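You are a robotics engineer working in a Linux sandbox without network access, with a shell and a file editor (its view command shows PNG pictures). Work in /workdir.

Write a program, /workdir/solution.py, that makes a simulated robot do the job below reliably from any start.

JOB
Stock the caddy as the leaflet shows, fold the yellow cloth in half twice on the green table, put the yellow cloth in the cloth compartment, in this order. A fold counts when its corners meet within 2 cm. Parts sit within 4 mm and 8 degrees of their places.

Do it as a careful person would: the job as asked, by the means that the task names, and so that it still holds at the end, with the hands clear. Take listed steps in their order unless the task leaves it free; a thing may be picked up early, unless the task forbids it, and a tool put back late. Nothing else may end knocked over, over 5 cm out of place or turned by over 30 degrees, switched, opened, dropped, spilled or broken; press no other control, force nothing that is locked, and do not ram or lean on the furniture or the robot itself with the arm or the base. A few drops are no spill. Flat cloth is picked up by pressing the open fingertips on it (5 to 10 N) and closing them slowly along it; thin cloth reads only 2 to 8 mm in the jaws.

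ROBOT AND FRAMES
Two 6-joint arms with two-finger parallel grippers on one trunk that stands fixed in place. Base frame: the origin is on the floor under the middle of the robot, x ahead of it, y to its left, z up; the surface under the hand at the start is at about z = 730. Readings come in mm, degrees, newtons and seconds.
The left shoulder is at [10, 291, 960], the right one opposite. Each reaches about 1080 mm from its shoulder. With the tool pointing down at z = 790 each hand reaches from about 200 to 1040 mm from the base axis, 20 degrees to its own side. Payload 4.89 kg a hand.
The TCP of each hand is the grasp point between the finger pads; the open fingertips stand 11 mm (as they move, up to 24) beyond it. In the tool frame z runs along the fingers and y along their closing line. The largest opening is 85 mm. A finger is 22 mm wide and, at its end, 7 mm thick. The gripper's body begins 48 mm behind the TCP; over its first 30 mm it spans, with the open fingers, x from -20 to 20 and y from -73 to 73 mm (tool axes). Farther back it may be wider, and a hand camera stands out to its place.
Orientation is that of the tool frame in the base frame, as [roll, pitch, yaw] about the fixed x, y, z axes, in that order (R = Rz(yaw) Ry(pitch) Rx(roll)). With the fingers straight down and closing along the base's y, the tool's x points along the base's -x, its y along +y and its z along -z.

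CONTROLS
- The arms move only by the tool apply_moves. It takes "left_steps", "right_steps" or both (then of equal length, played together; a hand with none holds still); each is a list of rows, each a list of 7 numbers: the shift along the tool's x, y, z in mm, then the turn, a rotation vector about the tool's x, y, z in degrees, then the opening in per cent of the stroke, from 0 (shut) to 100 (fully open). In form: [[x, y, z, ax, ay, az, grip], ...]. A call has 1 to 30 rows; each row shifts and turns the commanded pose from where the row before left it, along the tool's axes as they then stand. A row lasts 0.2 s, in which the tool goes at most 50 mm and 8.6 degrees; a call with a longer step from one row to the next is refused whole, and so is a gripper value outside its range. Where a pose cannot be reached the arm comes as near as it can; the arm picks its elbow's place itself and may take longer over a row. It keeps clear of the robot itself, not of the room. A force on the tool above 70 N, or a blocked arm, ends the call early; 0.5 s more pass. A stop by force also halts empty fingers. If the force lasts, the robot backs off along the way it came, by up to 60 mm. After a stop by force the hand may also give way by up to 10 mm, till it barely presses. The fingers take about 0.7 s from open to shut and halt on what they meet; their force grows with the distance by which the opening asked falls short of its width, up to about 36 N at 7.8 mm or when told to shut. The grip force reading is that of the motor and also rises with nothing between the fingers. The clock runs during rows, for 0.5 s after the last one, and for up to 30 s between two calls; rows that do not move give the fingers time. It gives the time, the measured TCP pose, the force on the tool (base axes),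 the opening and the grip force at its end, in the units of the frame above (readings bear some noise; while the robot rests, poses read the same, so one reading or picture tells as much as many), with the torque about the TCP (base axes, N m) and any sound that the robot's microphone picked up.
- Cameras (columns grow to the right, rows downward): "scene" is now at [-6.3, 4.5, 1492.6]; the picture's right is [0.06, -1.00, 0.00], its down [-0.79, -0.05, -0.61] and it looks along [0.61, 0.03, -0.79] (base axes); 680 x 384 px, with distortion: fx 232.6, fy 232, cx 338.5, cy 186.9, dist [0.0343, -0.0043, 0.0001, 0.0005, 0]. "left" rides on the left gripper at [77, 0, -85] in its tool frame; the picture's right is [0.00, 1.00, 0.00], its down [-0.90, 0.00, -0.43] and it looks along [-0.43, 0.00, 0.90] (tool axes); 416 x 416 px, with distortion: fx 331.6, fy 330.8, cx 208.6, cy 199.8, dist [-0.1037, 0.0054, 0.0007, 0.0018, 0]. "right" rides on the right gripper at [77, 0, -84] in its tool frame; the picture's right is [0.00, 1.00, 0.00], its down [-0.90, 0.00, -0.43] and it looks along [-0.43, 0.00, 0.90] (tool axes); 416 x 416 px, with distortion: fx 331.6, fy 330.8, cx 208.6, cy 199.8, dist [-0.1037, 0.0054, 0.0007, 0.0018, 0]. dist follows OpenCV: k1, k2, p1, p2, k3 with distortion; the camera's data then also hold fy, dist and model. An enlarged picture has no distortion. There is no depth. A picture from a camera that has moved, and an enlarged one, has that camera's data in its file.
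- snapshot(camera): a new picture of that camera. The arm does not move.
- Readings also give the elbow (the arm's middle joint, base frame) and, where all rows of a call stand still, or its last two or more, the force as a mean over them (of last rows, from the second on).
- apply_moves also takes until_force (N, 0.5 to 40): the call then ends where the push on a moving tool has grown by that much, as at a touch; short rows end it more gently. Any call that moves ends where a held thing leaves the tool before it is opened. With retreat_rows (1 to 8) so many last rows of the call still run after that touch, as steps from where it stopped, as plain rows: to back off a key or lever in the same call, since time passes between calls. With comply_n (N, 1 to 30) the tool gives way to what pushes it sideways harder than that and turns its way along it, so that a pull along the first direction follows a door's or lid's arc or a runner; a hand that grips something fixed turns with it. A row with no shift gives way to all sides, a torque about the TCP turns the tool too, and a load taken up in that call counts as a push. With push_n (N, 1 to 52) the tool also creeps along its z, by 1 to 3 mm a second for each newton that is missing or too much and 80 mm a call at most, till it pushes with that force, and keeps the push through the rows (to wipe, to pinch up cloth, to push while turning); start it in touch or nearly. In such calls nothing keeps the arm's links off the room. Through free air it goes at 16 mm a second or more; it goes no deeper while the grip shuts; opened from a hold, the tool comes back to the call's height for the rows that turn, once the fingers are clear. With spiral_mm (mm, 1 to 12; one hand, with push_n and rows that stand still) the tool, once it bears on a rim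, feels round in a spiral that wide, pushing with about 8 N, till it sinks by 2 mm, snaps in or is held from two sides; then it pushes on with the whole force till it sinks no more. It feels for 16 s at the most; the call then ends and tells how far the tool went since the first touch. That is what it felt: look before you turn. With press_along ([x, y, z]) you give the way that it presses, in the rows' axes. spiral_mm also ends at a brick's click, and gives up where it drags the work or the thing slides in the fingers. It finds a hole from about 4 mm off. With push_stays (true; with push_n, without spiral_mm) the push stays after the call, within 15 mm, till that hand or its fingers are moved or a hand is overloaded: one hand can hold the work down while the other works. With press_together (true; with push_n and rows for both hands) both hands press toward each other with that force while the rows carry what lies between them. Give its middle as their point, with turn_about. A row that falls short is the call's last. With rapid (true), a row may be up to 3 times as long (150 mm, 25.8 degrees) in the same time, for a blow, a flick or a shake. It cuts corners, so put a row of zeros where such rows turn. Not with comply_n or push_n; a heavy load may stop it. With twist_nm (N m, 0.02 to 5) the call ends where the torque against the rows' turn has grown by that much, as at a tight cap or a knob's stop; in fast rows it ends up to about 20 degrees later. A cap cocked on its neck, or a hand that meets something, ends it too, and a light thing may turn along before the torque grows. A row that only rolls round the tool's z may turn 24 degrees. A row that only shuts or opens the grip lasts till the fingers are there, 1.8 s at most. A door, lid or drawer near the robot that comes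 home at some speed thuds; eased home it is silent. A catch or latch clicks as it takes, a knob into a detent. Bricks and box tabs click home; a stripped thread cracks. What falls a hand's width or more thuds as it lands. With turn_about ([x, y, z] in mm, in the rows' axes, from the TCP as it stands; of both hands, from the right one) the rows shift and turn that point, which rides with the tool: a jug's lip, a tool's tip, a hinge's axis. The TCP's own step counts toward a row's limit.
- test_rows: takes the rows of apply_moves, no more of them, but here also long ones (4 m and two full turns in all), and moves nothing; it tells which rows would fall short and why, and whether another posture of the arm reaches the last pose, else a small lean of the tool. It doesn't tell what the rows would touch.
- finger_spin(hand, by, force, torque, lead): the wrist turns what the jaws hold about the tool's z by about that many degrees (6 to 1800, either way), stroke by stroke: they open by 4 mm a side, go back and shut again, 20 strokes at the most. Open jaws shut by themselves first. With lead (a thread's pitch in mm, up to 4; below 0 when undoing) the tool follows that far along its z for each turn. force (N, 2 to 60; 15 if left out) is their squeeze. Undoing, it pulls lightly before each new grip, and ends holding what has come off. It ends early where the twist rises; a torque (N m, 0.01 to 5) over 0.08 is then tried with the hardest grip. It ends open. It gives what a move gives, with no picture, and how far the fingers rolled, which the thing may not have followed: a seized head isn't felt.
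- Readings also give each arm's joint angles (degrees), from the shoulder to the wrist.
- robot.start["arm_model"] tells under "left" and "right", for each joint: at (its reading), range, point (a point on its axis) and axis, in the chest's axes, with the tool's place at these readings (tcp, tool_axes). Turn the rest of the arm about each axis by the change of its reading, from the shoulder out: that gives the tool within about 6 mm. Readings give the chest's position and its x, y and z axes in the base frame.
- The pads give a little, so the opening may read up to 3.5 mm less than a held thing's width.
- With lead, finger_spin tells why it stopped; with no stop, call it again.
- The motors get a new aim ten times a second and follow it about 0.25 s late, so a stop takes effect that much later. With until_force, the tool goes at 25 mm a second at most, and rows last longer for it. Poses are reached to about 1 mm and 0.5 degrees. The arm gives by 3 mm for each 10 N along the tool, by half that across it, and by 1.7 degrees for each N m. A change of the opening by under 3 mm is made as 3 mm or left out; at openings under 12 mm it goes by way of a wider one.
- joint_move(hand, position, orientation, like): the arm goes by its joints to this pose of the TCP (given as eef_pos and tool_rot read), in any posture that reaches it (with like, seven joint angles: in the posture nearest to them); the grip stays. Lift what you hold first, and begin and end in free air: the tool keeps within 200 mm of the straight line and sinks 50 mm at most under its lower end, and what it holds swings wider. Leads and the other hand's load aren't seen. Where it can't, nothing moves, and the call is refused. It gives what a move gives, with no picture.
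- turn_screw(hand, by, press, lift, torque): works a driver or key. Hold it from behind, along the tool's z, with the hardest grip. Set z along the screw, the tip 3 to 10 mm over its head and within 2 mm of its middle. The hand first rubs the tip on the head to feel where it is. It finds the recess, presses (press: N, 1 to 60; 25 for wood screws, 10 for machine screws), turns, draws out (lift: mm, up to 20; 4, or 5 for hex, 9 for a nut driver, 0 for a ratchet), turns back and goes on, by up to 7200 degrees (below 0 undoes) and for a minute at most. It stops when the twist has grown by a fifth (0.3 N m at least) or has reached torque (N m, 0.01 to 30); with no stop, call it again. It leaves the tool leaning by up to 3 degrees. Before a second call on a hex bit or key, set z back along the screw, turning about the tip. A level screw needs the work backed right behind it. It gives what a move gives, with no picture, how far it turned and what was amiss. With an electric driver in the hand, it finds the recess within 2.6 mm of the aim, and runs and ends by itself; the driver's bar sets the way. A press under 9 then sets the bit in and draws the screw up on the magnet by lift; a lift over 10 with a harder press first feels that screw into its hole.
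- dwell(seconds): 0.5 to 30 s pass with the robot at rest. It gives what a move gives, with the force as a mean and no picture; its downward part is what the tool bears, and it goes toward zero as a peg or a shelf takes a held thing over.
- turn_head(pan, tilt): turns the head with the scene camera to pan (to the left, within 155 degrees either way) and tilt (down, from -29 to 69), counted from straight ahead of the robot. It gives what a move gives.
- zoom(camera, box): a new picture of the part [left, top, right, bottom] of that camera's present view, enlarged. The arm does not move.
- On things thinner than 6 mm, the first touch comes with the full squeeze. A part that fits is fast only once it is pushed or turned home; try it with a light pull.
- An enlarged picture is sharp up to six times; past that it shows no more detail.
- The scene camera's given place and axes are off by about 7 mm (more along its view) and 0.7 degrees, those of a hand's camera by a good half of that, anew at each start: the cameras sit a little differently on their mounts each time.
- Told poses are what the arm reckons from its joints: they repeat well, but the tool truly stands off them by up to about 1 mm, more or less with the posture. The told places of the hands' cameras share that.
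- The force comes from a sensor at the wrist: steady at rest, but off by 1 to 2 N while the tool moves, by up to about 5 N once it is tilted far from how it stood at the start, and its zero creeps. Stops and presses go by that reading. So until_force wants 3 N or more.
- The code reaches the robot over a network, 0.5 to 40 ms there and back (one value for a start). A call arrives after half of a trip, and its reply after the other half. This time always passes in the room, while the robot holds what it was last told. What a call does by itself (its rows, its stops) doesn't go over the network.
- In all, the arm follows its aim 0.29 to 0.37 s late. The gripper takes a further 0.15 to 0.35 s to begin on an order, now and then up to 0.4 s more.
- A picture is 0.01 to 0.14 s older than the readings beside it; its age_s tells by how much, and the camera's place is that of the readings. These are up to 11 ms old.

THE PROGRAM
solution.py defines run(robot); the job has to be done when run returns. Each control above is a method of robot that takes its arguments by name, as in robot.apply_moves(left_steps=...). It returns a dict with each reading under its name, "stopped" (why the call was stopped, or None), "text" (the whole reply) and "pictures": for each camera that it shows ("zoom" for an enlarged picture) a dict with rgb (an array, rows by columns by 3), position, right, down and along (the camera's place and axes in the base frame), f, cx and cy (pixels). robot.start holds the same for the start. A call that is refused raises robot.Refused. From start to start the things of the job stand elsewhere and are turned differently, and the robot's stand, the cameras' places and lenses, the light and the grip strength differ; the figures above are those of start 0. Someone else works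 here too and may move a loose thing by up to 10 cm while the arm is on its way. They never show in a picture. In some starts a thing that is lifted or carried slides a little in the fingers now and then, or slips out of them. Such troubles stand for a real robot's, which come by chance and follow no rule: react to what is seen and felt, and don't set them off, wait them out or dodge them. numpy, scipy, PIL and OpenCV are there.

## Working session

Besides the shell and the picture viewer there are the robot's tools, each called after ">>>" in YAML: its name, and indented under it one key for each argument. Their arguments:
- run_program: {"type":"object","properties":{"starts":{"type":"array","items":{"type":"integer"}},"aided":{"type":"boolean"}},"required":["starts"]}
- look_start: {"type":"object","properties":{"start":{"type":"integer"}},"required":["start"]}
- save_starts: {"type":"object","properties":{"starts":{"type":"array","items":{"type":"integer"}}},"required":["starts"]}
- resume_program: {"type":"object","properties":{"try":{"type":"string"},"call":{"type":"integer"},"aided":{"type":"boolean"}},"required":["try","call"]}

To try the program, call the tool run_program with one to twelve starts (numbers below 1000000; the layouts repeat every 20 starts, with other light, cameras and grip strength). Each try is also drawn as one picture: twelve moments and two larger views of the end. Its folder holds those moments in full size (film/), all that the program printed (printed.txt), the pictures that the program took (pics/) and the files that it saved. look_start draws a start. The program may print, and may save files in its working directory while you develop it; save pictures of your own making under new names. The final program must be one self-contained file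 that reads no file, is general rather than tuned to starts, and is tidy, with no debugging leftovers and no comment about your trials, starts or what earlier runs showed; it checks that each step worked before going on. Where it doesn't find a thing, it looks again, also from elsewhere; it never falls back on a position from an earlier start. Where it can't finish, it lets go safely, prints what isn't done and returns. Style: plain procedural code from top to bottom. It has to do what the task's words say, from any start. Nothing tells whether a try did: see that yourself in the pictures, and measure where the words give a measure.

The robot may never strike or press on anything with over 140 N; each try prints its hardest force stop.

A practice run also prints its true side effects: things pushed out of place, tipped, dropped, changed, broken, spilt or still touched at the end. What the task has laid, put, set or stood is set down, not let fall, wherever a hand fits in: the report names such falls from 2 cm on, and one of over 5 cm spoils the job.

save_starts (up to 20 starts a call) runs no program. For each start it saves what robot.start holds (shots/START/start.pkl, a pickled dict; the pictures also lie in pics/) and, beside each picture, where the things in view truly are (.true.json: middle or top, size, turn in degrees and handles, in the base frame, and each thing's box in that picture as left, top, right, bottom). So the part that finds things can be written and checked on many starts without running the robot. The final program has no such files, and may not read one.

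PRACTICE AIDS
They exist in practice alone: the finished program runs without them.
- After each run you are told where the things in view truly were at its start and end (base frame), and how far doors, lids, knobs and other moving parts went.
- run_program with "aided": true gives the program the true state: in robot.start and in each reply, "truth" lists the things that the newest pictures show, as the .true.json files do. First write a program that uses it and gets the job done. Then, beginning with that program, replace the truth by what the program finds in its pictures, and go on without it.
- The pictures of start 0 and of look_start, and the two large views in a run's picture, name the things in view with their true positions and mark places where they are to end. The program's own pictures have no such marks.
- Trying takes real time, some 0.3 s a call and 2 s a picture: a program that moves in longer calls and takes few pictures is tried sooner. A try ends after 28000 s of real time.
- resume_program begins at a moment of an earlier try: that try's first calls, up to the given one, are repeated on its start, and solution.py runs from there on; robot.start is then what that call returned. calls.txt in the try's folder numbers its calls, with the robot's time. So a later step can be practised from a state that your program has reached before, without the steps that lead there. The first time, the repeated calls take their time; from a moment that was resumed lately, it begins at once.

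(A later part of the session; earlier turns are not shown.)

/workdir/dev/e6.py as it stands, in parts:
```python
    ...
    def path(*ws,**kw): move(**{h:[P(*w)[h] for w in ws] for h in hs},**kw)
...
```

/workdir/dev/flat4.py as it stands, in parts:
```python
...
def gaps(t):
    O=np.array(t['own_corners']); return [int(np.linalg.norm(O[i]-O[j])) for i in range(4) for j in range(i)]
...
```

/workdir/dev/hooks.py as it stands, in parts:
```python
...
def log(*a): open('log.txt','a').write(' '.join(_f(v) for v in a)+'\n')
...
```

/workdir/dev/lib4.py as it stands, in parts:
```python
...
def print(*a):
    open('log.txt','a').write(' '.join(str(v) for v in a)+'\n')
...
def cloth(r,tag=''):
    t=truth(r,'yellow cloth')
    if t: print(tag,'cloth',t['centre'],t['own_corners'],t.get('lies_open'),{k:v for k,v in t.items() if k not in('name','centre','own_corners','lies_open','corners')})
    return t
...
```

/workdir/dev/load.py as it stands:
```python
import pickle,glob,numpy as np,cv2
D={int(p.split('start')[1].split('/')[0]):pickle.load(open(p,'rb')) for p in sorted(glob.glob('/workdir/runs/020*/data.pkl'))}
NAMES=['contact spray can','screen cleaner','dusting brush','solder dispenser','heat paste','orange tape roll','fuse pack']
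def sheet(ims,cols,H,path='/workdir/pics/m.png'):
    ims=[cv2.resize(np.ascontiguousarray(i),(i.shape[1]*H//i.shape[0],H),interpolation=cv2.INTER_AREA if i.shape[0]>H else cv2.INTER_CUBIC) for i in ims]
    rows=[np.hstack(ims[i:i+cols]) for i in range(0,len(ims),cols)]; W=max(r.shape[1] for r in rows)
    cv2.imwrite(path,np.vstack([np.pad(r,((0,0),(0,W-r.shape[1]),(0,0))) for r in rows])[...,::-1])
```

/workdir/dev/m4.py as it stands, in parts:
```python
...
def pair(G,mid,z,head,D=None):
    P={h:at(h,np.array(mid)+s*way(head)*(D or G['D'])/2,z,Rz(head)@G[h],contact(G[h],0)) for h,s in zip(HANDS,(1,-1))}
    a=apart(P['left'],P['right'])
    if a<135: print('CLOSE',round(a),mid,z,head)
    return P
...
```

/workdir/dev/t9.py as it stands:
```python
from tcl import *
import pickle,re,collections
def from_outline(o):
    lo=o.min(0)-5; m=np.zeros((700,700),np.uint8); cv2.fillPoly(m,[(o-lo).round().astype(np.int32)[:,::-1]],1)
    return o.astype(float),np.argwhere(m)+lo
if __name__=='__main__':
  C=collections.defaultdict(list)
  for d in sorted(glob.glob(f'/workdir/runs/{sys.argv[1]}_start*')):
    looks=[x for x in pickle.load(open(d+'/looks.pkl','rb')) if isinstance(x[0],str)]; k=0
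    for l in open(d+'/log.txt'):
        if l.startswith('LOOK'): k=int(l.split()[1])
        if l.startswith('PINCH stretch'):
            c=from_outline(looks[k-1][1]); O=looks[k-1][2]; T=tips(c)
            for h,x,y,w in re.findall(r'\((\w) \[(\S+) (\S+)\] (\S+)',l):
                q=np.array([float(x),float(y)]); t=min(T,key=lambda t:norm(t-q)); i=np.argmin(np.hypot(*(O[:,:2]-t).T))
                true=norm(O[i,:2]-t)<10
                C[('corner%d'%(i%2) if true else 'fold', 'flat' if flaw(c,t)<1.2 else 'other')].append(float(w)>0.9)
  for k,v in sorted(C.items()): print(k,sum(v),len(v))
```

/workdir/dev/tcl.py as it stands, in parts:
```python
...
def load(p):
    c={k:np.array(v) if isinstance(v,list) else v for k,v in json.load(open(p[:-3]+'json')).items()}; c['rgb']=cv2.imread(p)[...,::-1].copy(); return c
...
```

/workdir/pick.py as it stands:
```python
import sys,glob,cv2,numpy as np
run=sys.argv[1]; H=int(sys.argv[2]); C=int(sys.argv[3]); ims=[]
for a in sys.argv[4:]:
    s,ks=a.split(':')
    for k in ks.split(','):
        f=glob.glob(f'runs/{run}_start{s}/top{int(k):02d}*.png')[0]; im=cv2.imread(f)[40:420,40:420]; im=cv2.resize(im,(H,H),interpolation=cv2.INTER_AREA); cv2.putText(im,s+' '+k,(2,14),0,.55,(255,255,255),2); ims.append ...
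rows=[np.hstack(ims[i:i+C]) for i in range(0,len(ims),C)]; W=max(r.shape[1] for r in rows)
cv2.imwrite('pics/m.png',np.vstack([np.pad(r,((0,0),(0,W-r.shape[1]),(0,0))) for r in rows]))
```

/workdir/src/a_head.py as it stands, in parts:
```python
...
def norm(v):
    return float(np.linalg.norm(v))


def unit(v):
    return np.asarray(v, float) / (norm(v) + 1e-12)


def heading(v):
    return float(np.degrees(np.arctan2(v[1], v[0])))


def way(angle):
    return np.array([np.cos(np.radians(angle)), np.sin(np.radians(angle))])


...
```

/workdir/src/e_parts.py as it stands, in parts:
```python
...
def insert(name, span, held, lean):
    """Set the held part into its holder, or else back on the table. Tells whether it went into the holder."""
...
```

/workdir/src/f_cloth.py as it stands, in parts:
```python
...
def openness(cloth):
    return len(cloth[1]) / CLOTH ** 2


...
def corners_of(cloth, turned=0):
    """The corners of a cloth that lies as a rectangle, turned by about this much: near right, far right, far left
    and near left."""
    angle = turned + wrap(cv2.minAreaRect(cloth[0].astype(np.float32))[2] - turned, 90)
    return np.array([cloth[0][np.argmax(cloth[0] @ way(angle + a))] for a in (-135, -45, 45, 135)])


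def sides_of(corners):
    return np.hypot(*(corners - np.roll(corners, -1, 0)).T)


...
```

```bash
cd /workdir; grep -h -B1 TRUTH runs/023_start*/log.txt | grep '^#' | awk '{print $3}' | sort | uniq -c; for s in 0 2 8 13 16; do grep -hE "^(FOLD2)" runs/029_start$s/log.txt | cut -c1-120;  grep -hE "^PINCH fold" runs/029_start$s/log.txt; done; python3 pick.py 029 300 6 0:9,11,12,13 2:5,6,9,10,11 13:9,10,11 16:9,10,11,12 2>&1 | tail -1; for s in 13 16 8; do ls runs/029_start$s/top*|tr '\n' ' ' | sed 's/runs[^ ]*top//g'; echo; done
```

```text
    137 appl
FOLD2 68 403.6 (1 25 4 22 25 22) ((6 -10 4) (5 -10 4) (-7 10 -4) (-3 9 -4))
PINCH fold True (l [558.6 282.5] 2.1 35) (r [546.9 43.5] 2.3 4)
PINCH fold True (l [582.7 221.3] 2.3 36) (r [508.3 153.6] 3.6 8)
FOLD2 68 412.0 (2 23 24 25 25 24) ((-8 6 -6) (-6 4 -6) (14 -5 -4) (0 -5 15))
PINCH fold True (l [627.8 334.1] 2.0 33) (r [631.0 90.9] 2.0 34)
PINCH fold True (l [577.2 266.6] 2.7 10) (r [501.3 200.4] 3.7 7)
FOLD2 68 507.8 (4 16 25 16 13 13) ((3 1 2) (0 2 4) (9 -7 -6) (-12 5 -1))
PINCH fold True (l [495.5 233.2] 2.0 44) (r [505.4 -7.1] 7.6 42)
PINCH fold True (l [534.5 169.5] 9.2 40) (r [457.9 100.1] 3.3 44)
FOLD2 68 362.6 (28 27 17 5 21 27) ((0 10 6) (-14 -12 -4) (12 -6 -2) (2 8 0))
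PINCH fold True (l [687.0 427.2] 2.0 36) (r [682.9 186.0] 2.0 36)
PINCH fold True (l [715.8 367.0] 3.3 8) (r [637.4 301.0] 3.6 7)
FOLD2 68 421.8 (13 4 12 6 10 15) ((4 4 1) (-6 -3 -3) (-4 -2 0) (8 0 1))
PINCH fold True (l [661.8 384.3] 7.6 34) (r [675.7 146.9] 2.4 5)
PINCH fold True (l [624.7 320.4] 2.7 42) (r [549.6 251.2] 7.6 39)
01_run.png 02_spread.png 03_spread.png 04_spread.png 05_spread.png 06_spread.png 07_smooth.png 08_spread.png 09_run.png 10_run.png 11_run.png 12_run.png 13_run.png 
01_run.png 02_spread.png 03_spread.png 04_spread.png 05_spread.png 06_spread.png 07_spread.png 08_spread.png 09_smooth.png 10_run.png 11_run.png 12_run.png 13_run.png 14_run.png 
01_run.png 02_spread.png 03_spread.png 04_spread.png 05_spread.png 06_spread.png 07_spread.png 08_spread.png 09_spread.png 10_smooth.png 11_smooth.png 12_spread.png 13_spread.png 14_run.png 15_run.png 16_run.png 17_run.png 18_run.png 
```

View /workdir/pics/m.png

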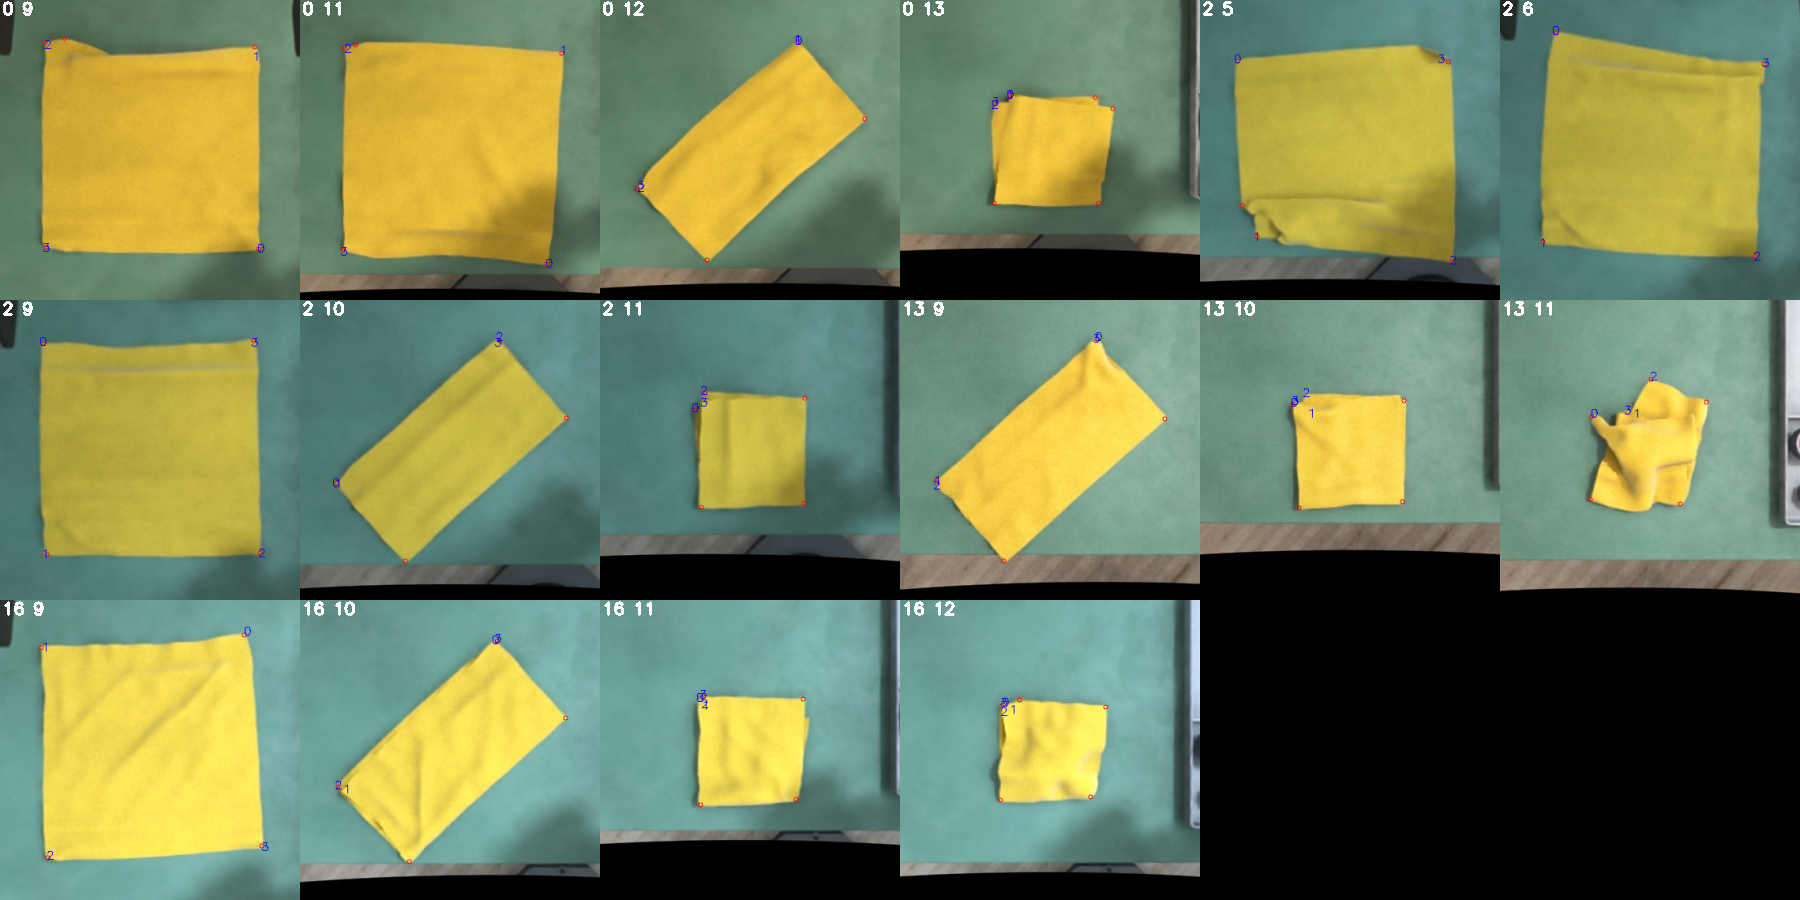

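```bash
cd /workdir; cat > hang.sh <<'EOF'
r=$1; shift
for s in "$@"; do echo "== $s"; grep -E "^(LOOK.*(spread|smooth)|HANG -|NOTE edge)" runs/${r}_start$s/log.txt | sed -E 's/\.[0-9]+\b//g; s/ x \(.*//; s/sides \[[^]]*\] //; s/ gaps.*\)$//' | awk '/^HANG/{printf "%s",substr($0,index($0,"drop")+4); next} /^NOTE/{printf " | %s%s%s",$3,substr($4,2,1),substr($5,1,1); next} {printf " =%s%s", $2, substr($0,index($0,"miss")+5,22)}'; echo; done
EOF
bash hang.sh 029 1 7 8 9 11 13 16 17; python3 pick.py 029 220 8 4:5,6,8,9 1:5,6,8,9 9:5,6,7,8 17:4,5,6,7,8,9,10,11 8:4,5,6,7 | tail -1
```

```text
== 1
 =2[89 19 46 78] | -1tt (-7 176 233 25) =3[19 55 42 60] | -1tt (165 212 -1 7) =4[38 12 21 7] | 1tr (32 8 235 200) =5[18 6 13 11] | -1rt (223 199 16 -12) =6[10 7 16 5] | -1rr (3 211 219 23) =7[4 12 4 3] | -1rr (6 212 221 27) =8[3 13 4 12] =9[3 13 4 11]
== 7
 =2[39 115 65 91] | -1tt (-18 88 229 -11) =3[40 79 36 37] | 1rr (219 232 15 27) =4[8 -0 11 4] =5[8 0 10 4] | -1rr (12 27 219 214) =6[16 10 13 4] =7[12 11 13 5] | 1rr (221 198 35 24) =8[16 31 9 20] | -1rr (20 20 208 212) =9[10 14 14 9] | 1rr (195 196 32 29) =10[27 21 36 23] | -1rr (20 19 208 204) =11[13 14 16 8] =12[21 84 33 86] | -1tt (176 87 89 -3)
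== 8
 =2[96 43 61 96] | 1tt (-1 98 -23 126) =3[99 31 41 88] =4[98 30 41 90] =5[27 78 78 39] | 1rt (212 199 -26 13) =6[28 2 32 20] | -1rr (14 26 219 214) =7[12 11 17 8] | 1rr (206 215 24 13) =8[15 0 13 8] | -1rr (24 26 222 216) =9[5 13 12 15] =10[7 13 13 14] =11[5 13 12 16] | 1rr (201 215 25 12) =12[14 1 14 12] | -1rr (17 27 220 217) =13[9 10 10 0]
== 9
 =2[101 28 76 51] | -1tt (-12 189 199 20) =3[13 35 21 43] | 1rr (219 27 14 211) =4[4 21 0 23] | -1tr (9 214 223 2) =5[6 12 5 10] =6[7 11 5 8] =7[4 10 3 8] | 1rr (221 25 19 219) =8[11 17 9 18] | -1rr (27 213 212 28) =9[3 15 12 6] | 1rr (217 26 15 214) =10[10 12 13 13] =11[9 17 -1 16] | -1rr (26 214 217 27) =12[3 15 11 6] | 1rr (217 25 24 216)
== 11
 =2[23 104 41 66] | -1rt (-4 100 215 17) =3[25 67 48 33] | 1tt =4[31 63 45 35] | -1rt (-8 121 215 24) =5[14 69 44 37] | 1tr =6[108 98 95 94] =7[37 79 37 96] | -1tt (-13 177 118 76) =8[-2 52 52 60] | 1tt (-14 11 233 178) =9[25 -2 26 14] | -1rt (234 205 25 7) =10[15 2 18 0]
== 13
 =2[86 17 55 77] | -1tt (-9 20 143 58) =3[12 48 65 48] | 1rt (-11 6 195 191) =4[22 10 24 17] | -1rr (219 220 13 28) =5[21 10 21 8] | 1rt (6 16 215 206) =6[11 5 6 8] =7[12 5 6 8] | -1rr (216 220 12 16) =8[4 3 5 6]
== 16
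 =2[31 81 75 83] | 1rt (95 45 -11 45) =3[18 70 99 78] =4[81 12 74 69] | 1tt (-8 79 50 171) =5[54 -9 87 21] | -1rr (218 210 5 26) =6[12 5 20 0] | -1rr (220 213 21 23) =7[10 8 19 2] | 1tr (19 -14 222 212) =8[9 5 12 6] =9[7 5 4 5]
== 17
 =2[95 5 94 63] | 1tt (91 213 -7 58) =3[50 -0 74 21] | -1rt (9 22 233 208) =4[18 17 28 20] | 1rt (230 29 22 206) =5[12 18 18 35] | 1rr (9 27 188 198) =6[47 33 26 35] | -1rt (223 199 22 14) =7[27 18 19 26] | -1tt (217 -3 3 137) =8[37 53 30 30] | 1tt (-18 216 176 49) =9[26 55 23 34] =10[37 104 41 94] | -1tt (184 -6 4 152) =11[36 69 47 35] | -1rt (40 -26 210 185) =12[19 31 62 44] | 1rt (196 -34 39 177)
```

View /workdir/pics/m.png

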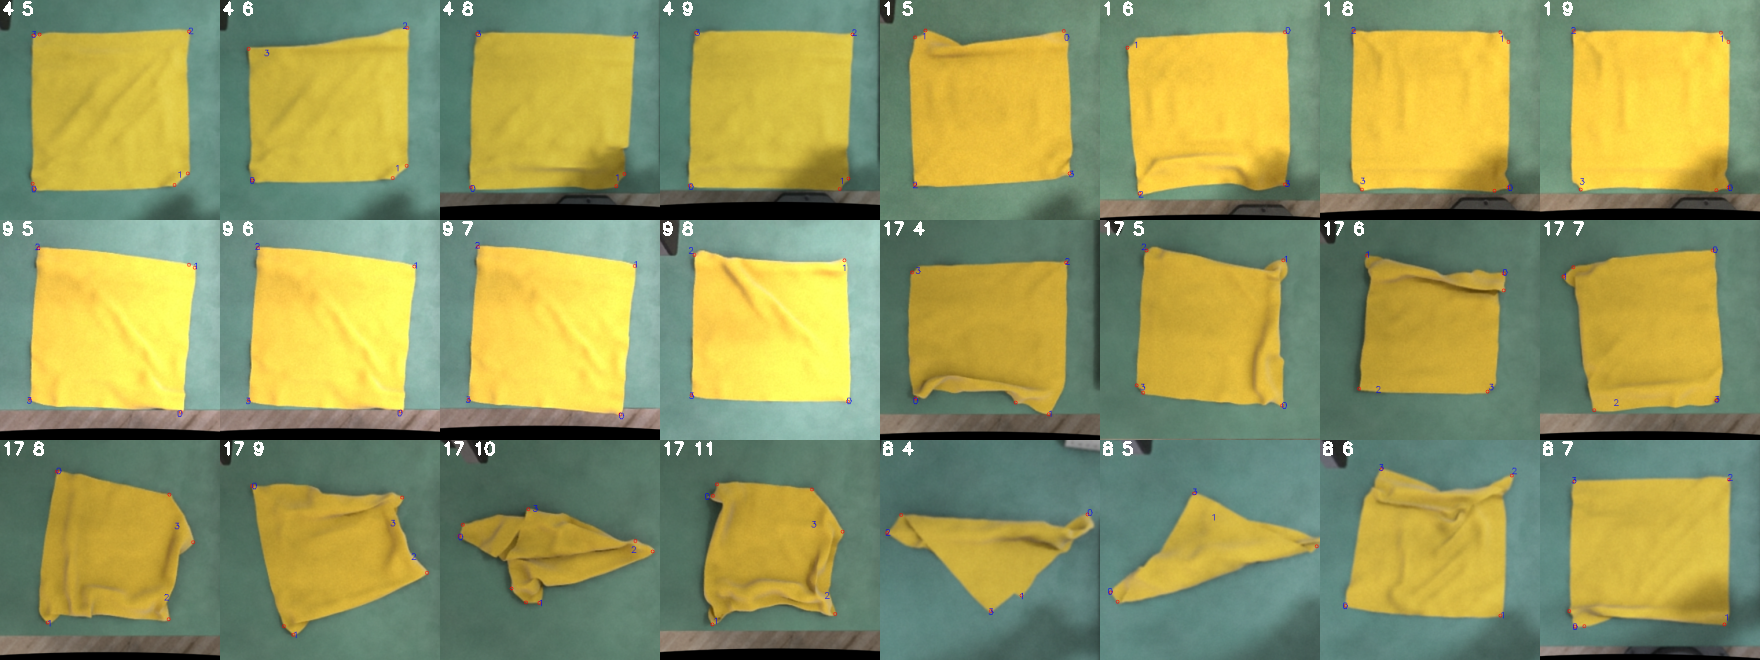

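```bash
cd /workdir/dev; cat > t14.py <<'EOF'
from tcl import *
from t9 import from_outline
import pickle,re
def frame_of(cloth, turned=0):
    corners, lines = corners_of(cloth, turned), []
    for a, b in zip(corners, np.roll(corners, -1, 0)):
        share, off = ((cloth[0] - a) @ way(heading(b - a) + angle) / norm(b - a) for angle in (0, 90))
        side = (abs(share - 0.5) < 0.4) & (abs(off) < 0.15)
        slope, start = np.polyfit(share[side], off[side], 1)
        normal = way(heading(b - a) + 90 + np.degrees(slope))
        lines.append([*normal, normal @ (a + start * norm(b - a) * normal)])
    return np.array([np.linalg.solve(pair[:, :2], pair[:, 2]) for pair in np.stack([np.roll(lines, 1, 0), lines], 1)])
if __name__=='__main__':
  rows=[]
  for d in sorted(glob.glob('/workdir/runs/029_start*')):
    looks=[x for x in pickle.load(open(d+'/looks.pkl','rb')) if isinstance(x[0],str)]; last=None
    for k,l in enumerate(looks):
        c=from_outline(l[1]); O=l[2]
        if openness(c)<0.9 or (last is not None and abs(O-last).max()<3): continue
        last=O; Q=frame_of(c); m=Q.mean(0); C=corners_of(c)
        cut=[(q-m)@unit(q-m)-((c[0]-m)@unit(q-m)).max() for q in Q]
        err=[np.hypot(*(O[:,:2]-q).T).min() for q in Q]
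        ts=[norm(O[i]-O[i-1]) for i in range(4)]
        rows.append((sides_of(C).min(),openness(c),sides_of(Q).min(),max(cut),max(err),min(ts),d[23:]+':%d'%(k+1)))
  for i,r in enumerate(sorted(rows,key=lambda r:-r[0])): print('side %.0f o%.2f quad %.0f cut %.0f err %.0f true %.0f %s'%r,end=' | ' if i%3<2 else '\n')
EOF
python3 t14.py
```

```text
side 266 o0.98 quad 263 cut 3 err 7 true 267 2:9 | side 265 o0.96 quad 263 cut 3 err 7 true 267 13:8 | side 259 o0.99 quad 270 cut 8 err 16 true 257 4:9
side 257 o0.97 quad 261 cut 7 err 10 true 257 16:9 | side 257 o0.97 quad 262 cut 4 err 5 true 263 9:7 | side 257 o0.97 quad 264 cut 8 err 13 true 257 0:11
side 256 o0.98 quad 270 cut 12 err 22 true 255 1:8 | side 256 o0.93 quad 248 cut 6 err 17 true 246 8:13 | side 256 o0.94 quad 253 cut 12 err 14 true 259 13:6
side 256 o0.99 quad 267 cut 14 err 25 true 245 0:7 | side 256 o0.96 quad 255 cut 4 err 10 true 244 7:4 | side 255 o0.96 quad 256 cut 3 err 11 true 244 7:5
side 255 o0.96 quad 254 cut 2 err 10 true 245 3:10 | side 255 o0.99 quad 269 cut 12 err 19 true 257 1:7 | side 254 o0.92 quad 250 cut 7 err 19 true 245 16:7
side 254 o0.94 quad 252 cut 8 err 6 true 243 0:9 | side 254 o0.93 quad 251 cut 7 err 10 true 244 0:10 | side 254 o0.99 quad 269 cut 14 err 26 true 242 0:6
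side 253 o0.96 quad 252 cut 12 err 20 true 229 4:10 | side 253 o0.91 quad 245 cut 4 err 4 true 242 9:12 | side 253 o0.92 quad 247 cut 6 err 10 true 244 16:6
side 252 o0.96 quad 259 cut 14 err 21 true 254 1:6 | side 251 o0.95 quad 250 cut 12 err 21 true 250 11:10 | side 251 o0.91 quad 244 cut 5 err 6 true 239 9:9
side 251 o0.97 quad 262 cut 9 err 19 true 248 4:8 | side 250 o0.95 quad 251 cut 8 err 10 true 257 9:5 | side 248 o0.96 quad 257 cut 9 err 12 true 249 16:8
side 247 o0.97 quad 266 cut 17 err 27 true 249 4:5 | side 246 o0.92 quad 244 cut 8 err 26 true 236 1:5 | side 245 o0.93 quad 240 cut 6 err 12 true 249 8:8
side 244 o0.91 quad 244 cut 5 err 7 true 244 9:10 | side 243 o0.93 quad 242 cut 7 err 8 true 245 2:6 | side 242 o0.94 quad 241 cut 7 err 9 true 240 3:6
side 238 o0.94 quad 252 cut 8 err 20 true 237 3:8 | side 238 o0.93 quad 251 cut 8 err 20 true 236 3:7 | side 238 o0.91 quad 237 cut 7 err 11 true 240 8:12
side 228 o0.90 quad 234 cut 4 err 13 true 221 0:4 | side 228 o0.92 quad 231 cut 5 err 5 true 230 2:7 | side 197 o0.92 quad 238 cut 18 err 55 true 201 1:4
```

```bash
cd /workdir; python3 - <<'EOF'
import cv2,glob,pickle,numpy as np,sys
sys.path.insert(0,'dev'); from t9 import from_outline
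ims=[]
for s,k,c in ((4,5,1),(4,6,1),(4,8,1),(4,9,1),(4,10,1),(1,5,1),(1,6,1),(1,7,1),(1,8,3),(0,6,3),(0,7,3),(0,11,2),(16,7,0),(16,9,0),(11,10,0),(11,10,2)):
    d=f'runs/029_start{s}'; l=[x for x in pickle.load(open(d+'/looks.pkl','rb')) if isinstance(x[0],str)][k-1]
    m=from_outline(l[1])[1].mean(0); q=l[2][c]; u,v=int(230-(q[1]-m[1])),int(230-(q[0]-m[0]))
    im=cv2.imread(glob.glob(f'{d}/top{k:02d}*')[0])[v-36:v+36,u-36:u+36]; im=cv2.resize(im,(216,216),interpolation=cv2.INTER_CUBIC)
    cv2.putText(im,f'{s}:{k} z{q[2]-730:.0f}',(2,14),0,.5,(255,255,255),1); ims.append(im)
cv2.imwrite('pics/m.png',np.vstack([np.hstack(ims[:8]),np.hstack(ims[8:])]))
EOF
```

```text
(no output)
```

View /workdir/pics/m.png

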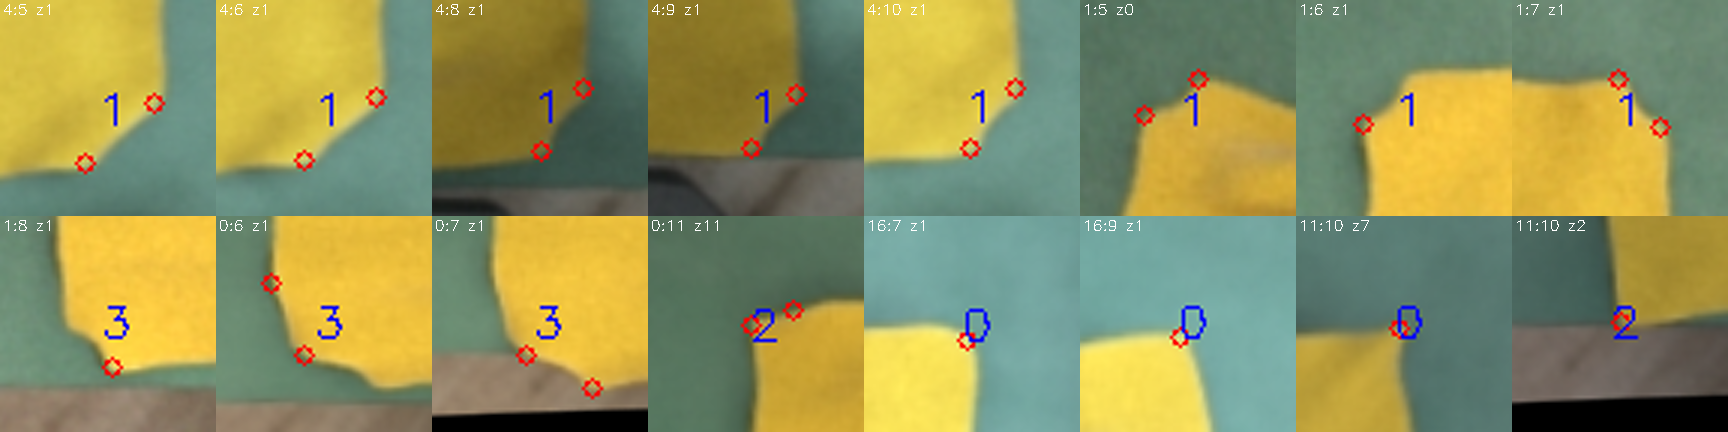

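```bash
cd /workdir; python3 pick.py 029 330 5 4:1,2,3,4,5 1:1,2,3,4,5 | tail -1; grep -hE "^PINCH" runs/029_start4/log.txt | head -5;  grep -hE "^PINCH" runs/029_start1/log.txt | head -5
```

```text
PINCH drag_out True (l [811.1 182.6] 2.1 35)
PINCH pinch_tips True (l [732.7 329.1] 2.1 9) (r [662.7 55.5] 2.4 5)
PINCH pinch_tips True (l [775.3 362.1] 2.1 41) (r [647.7 205.4] 2.4 5)
PINCH pinch_tips True (l [678.3 262.1] 2.1 12) (r [674.8 20.1] 2.1 7)
PINCH pinch_tips True (l [760.0 283.7] 2.1 10) (r [766.1 46.7] 2.4 8)
PINCH drag_out True (l [627.4 176.6] 2.1 26)
PINCH pinch_tips True (l [586.9 240.7] 2.1 27) (r [662.2 105.2] 2.3 27)
PINCH pinch_tips True (l [718.3 324.2] 2.3 27) (r [494.5 284.9] 2.1 27)
PINCH pinch_tips True (l [713.7 255.7] 2.3 3) (r [622.4 37.7] 2.1 5)
PINCH pinch_tips True (l [572.1 334.8] 2.7 3) (r [572.0 99.9] 2.1 27)
```

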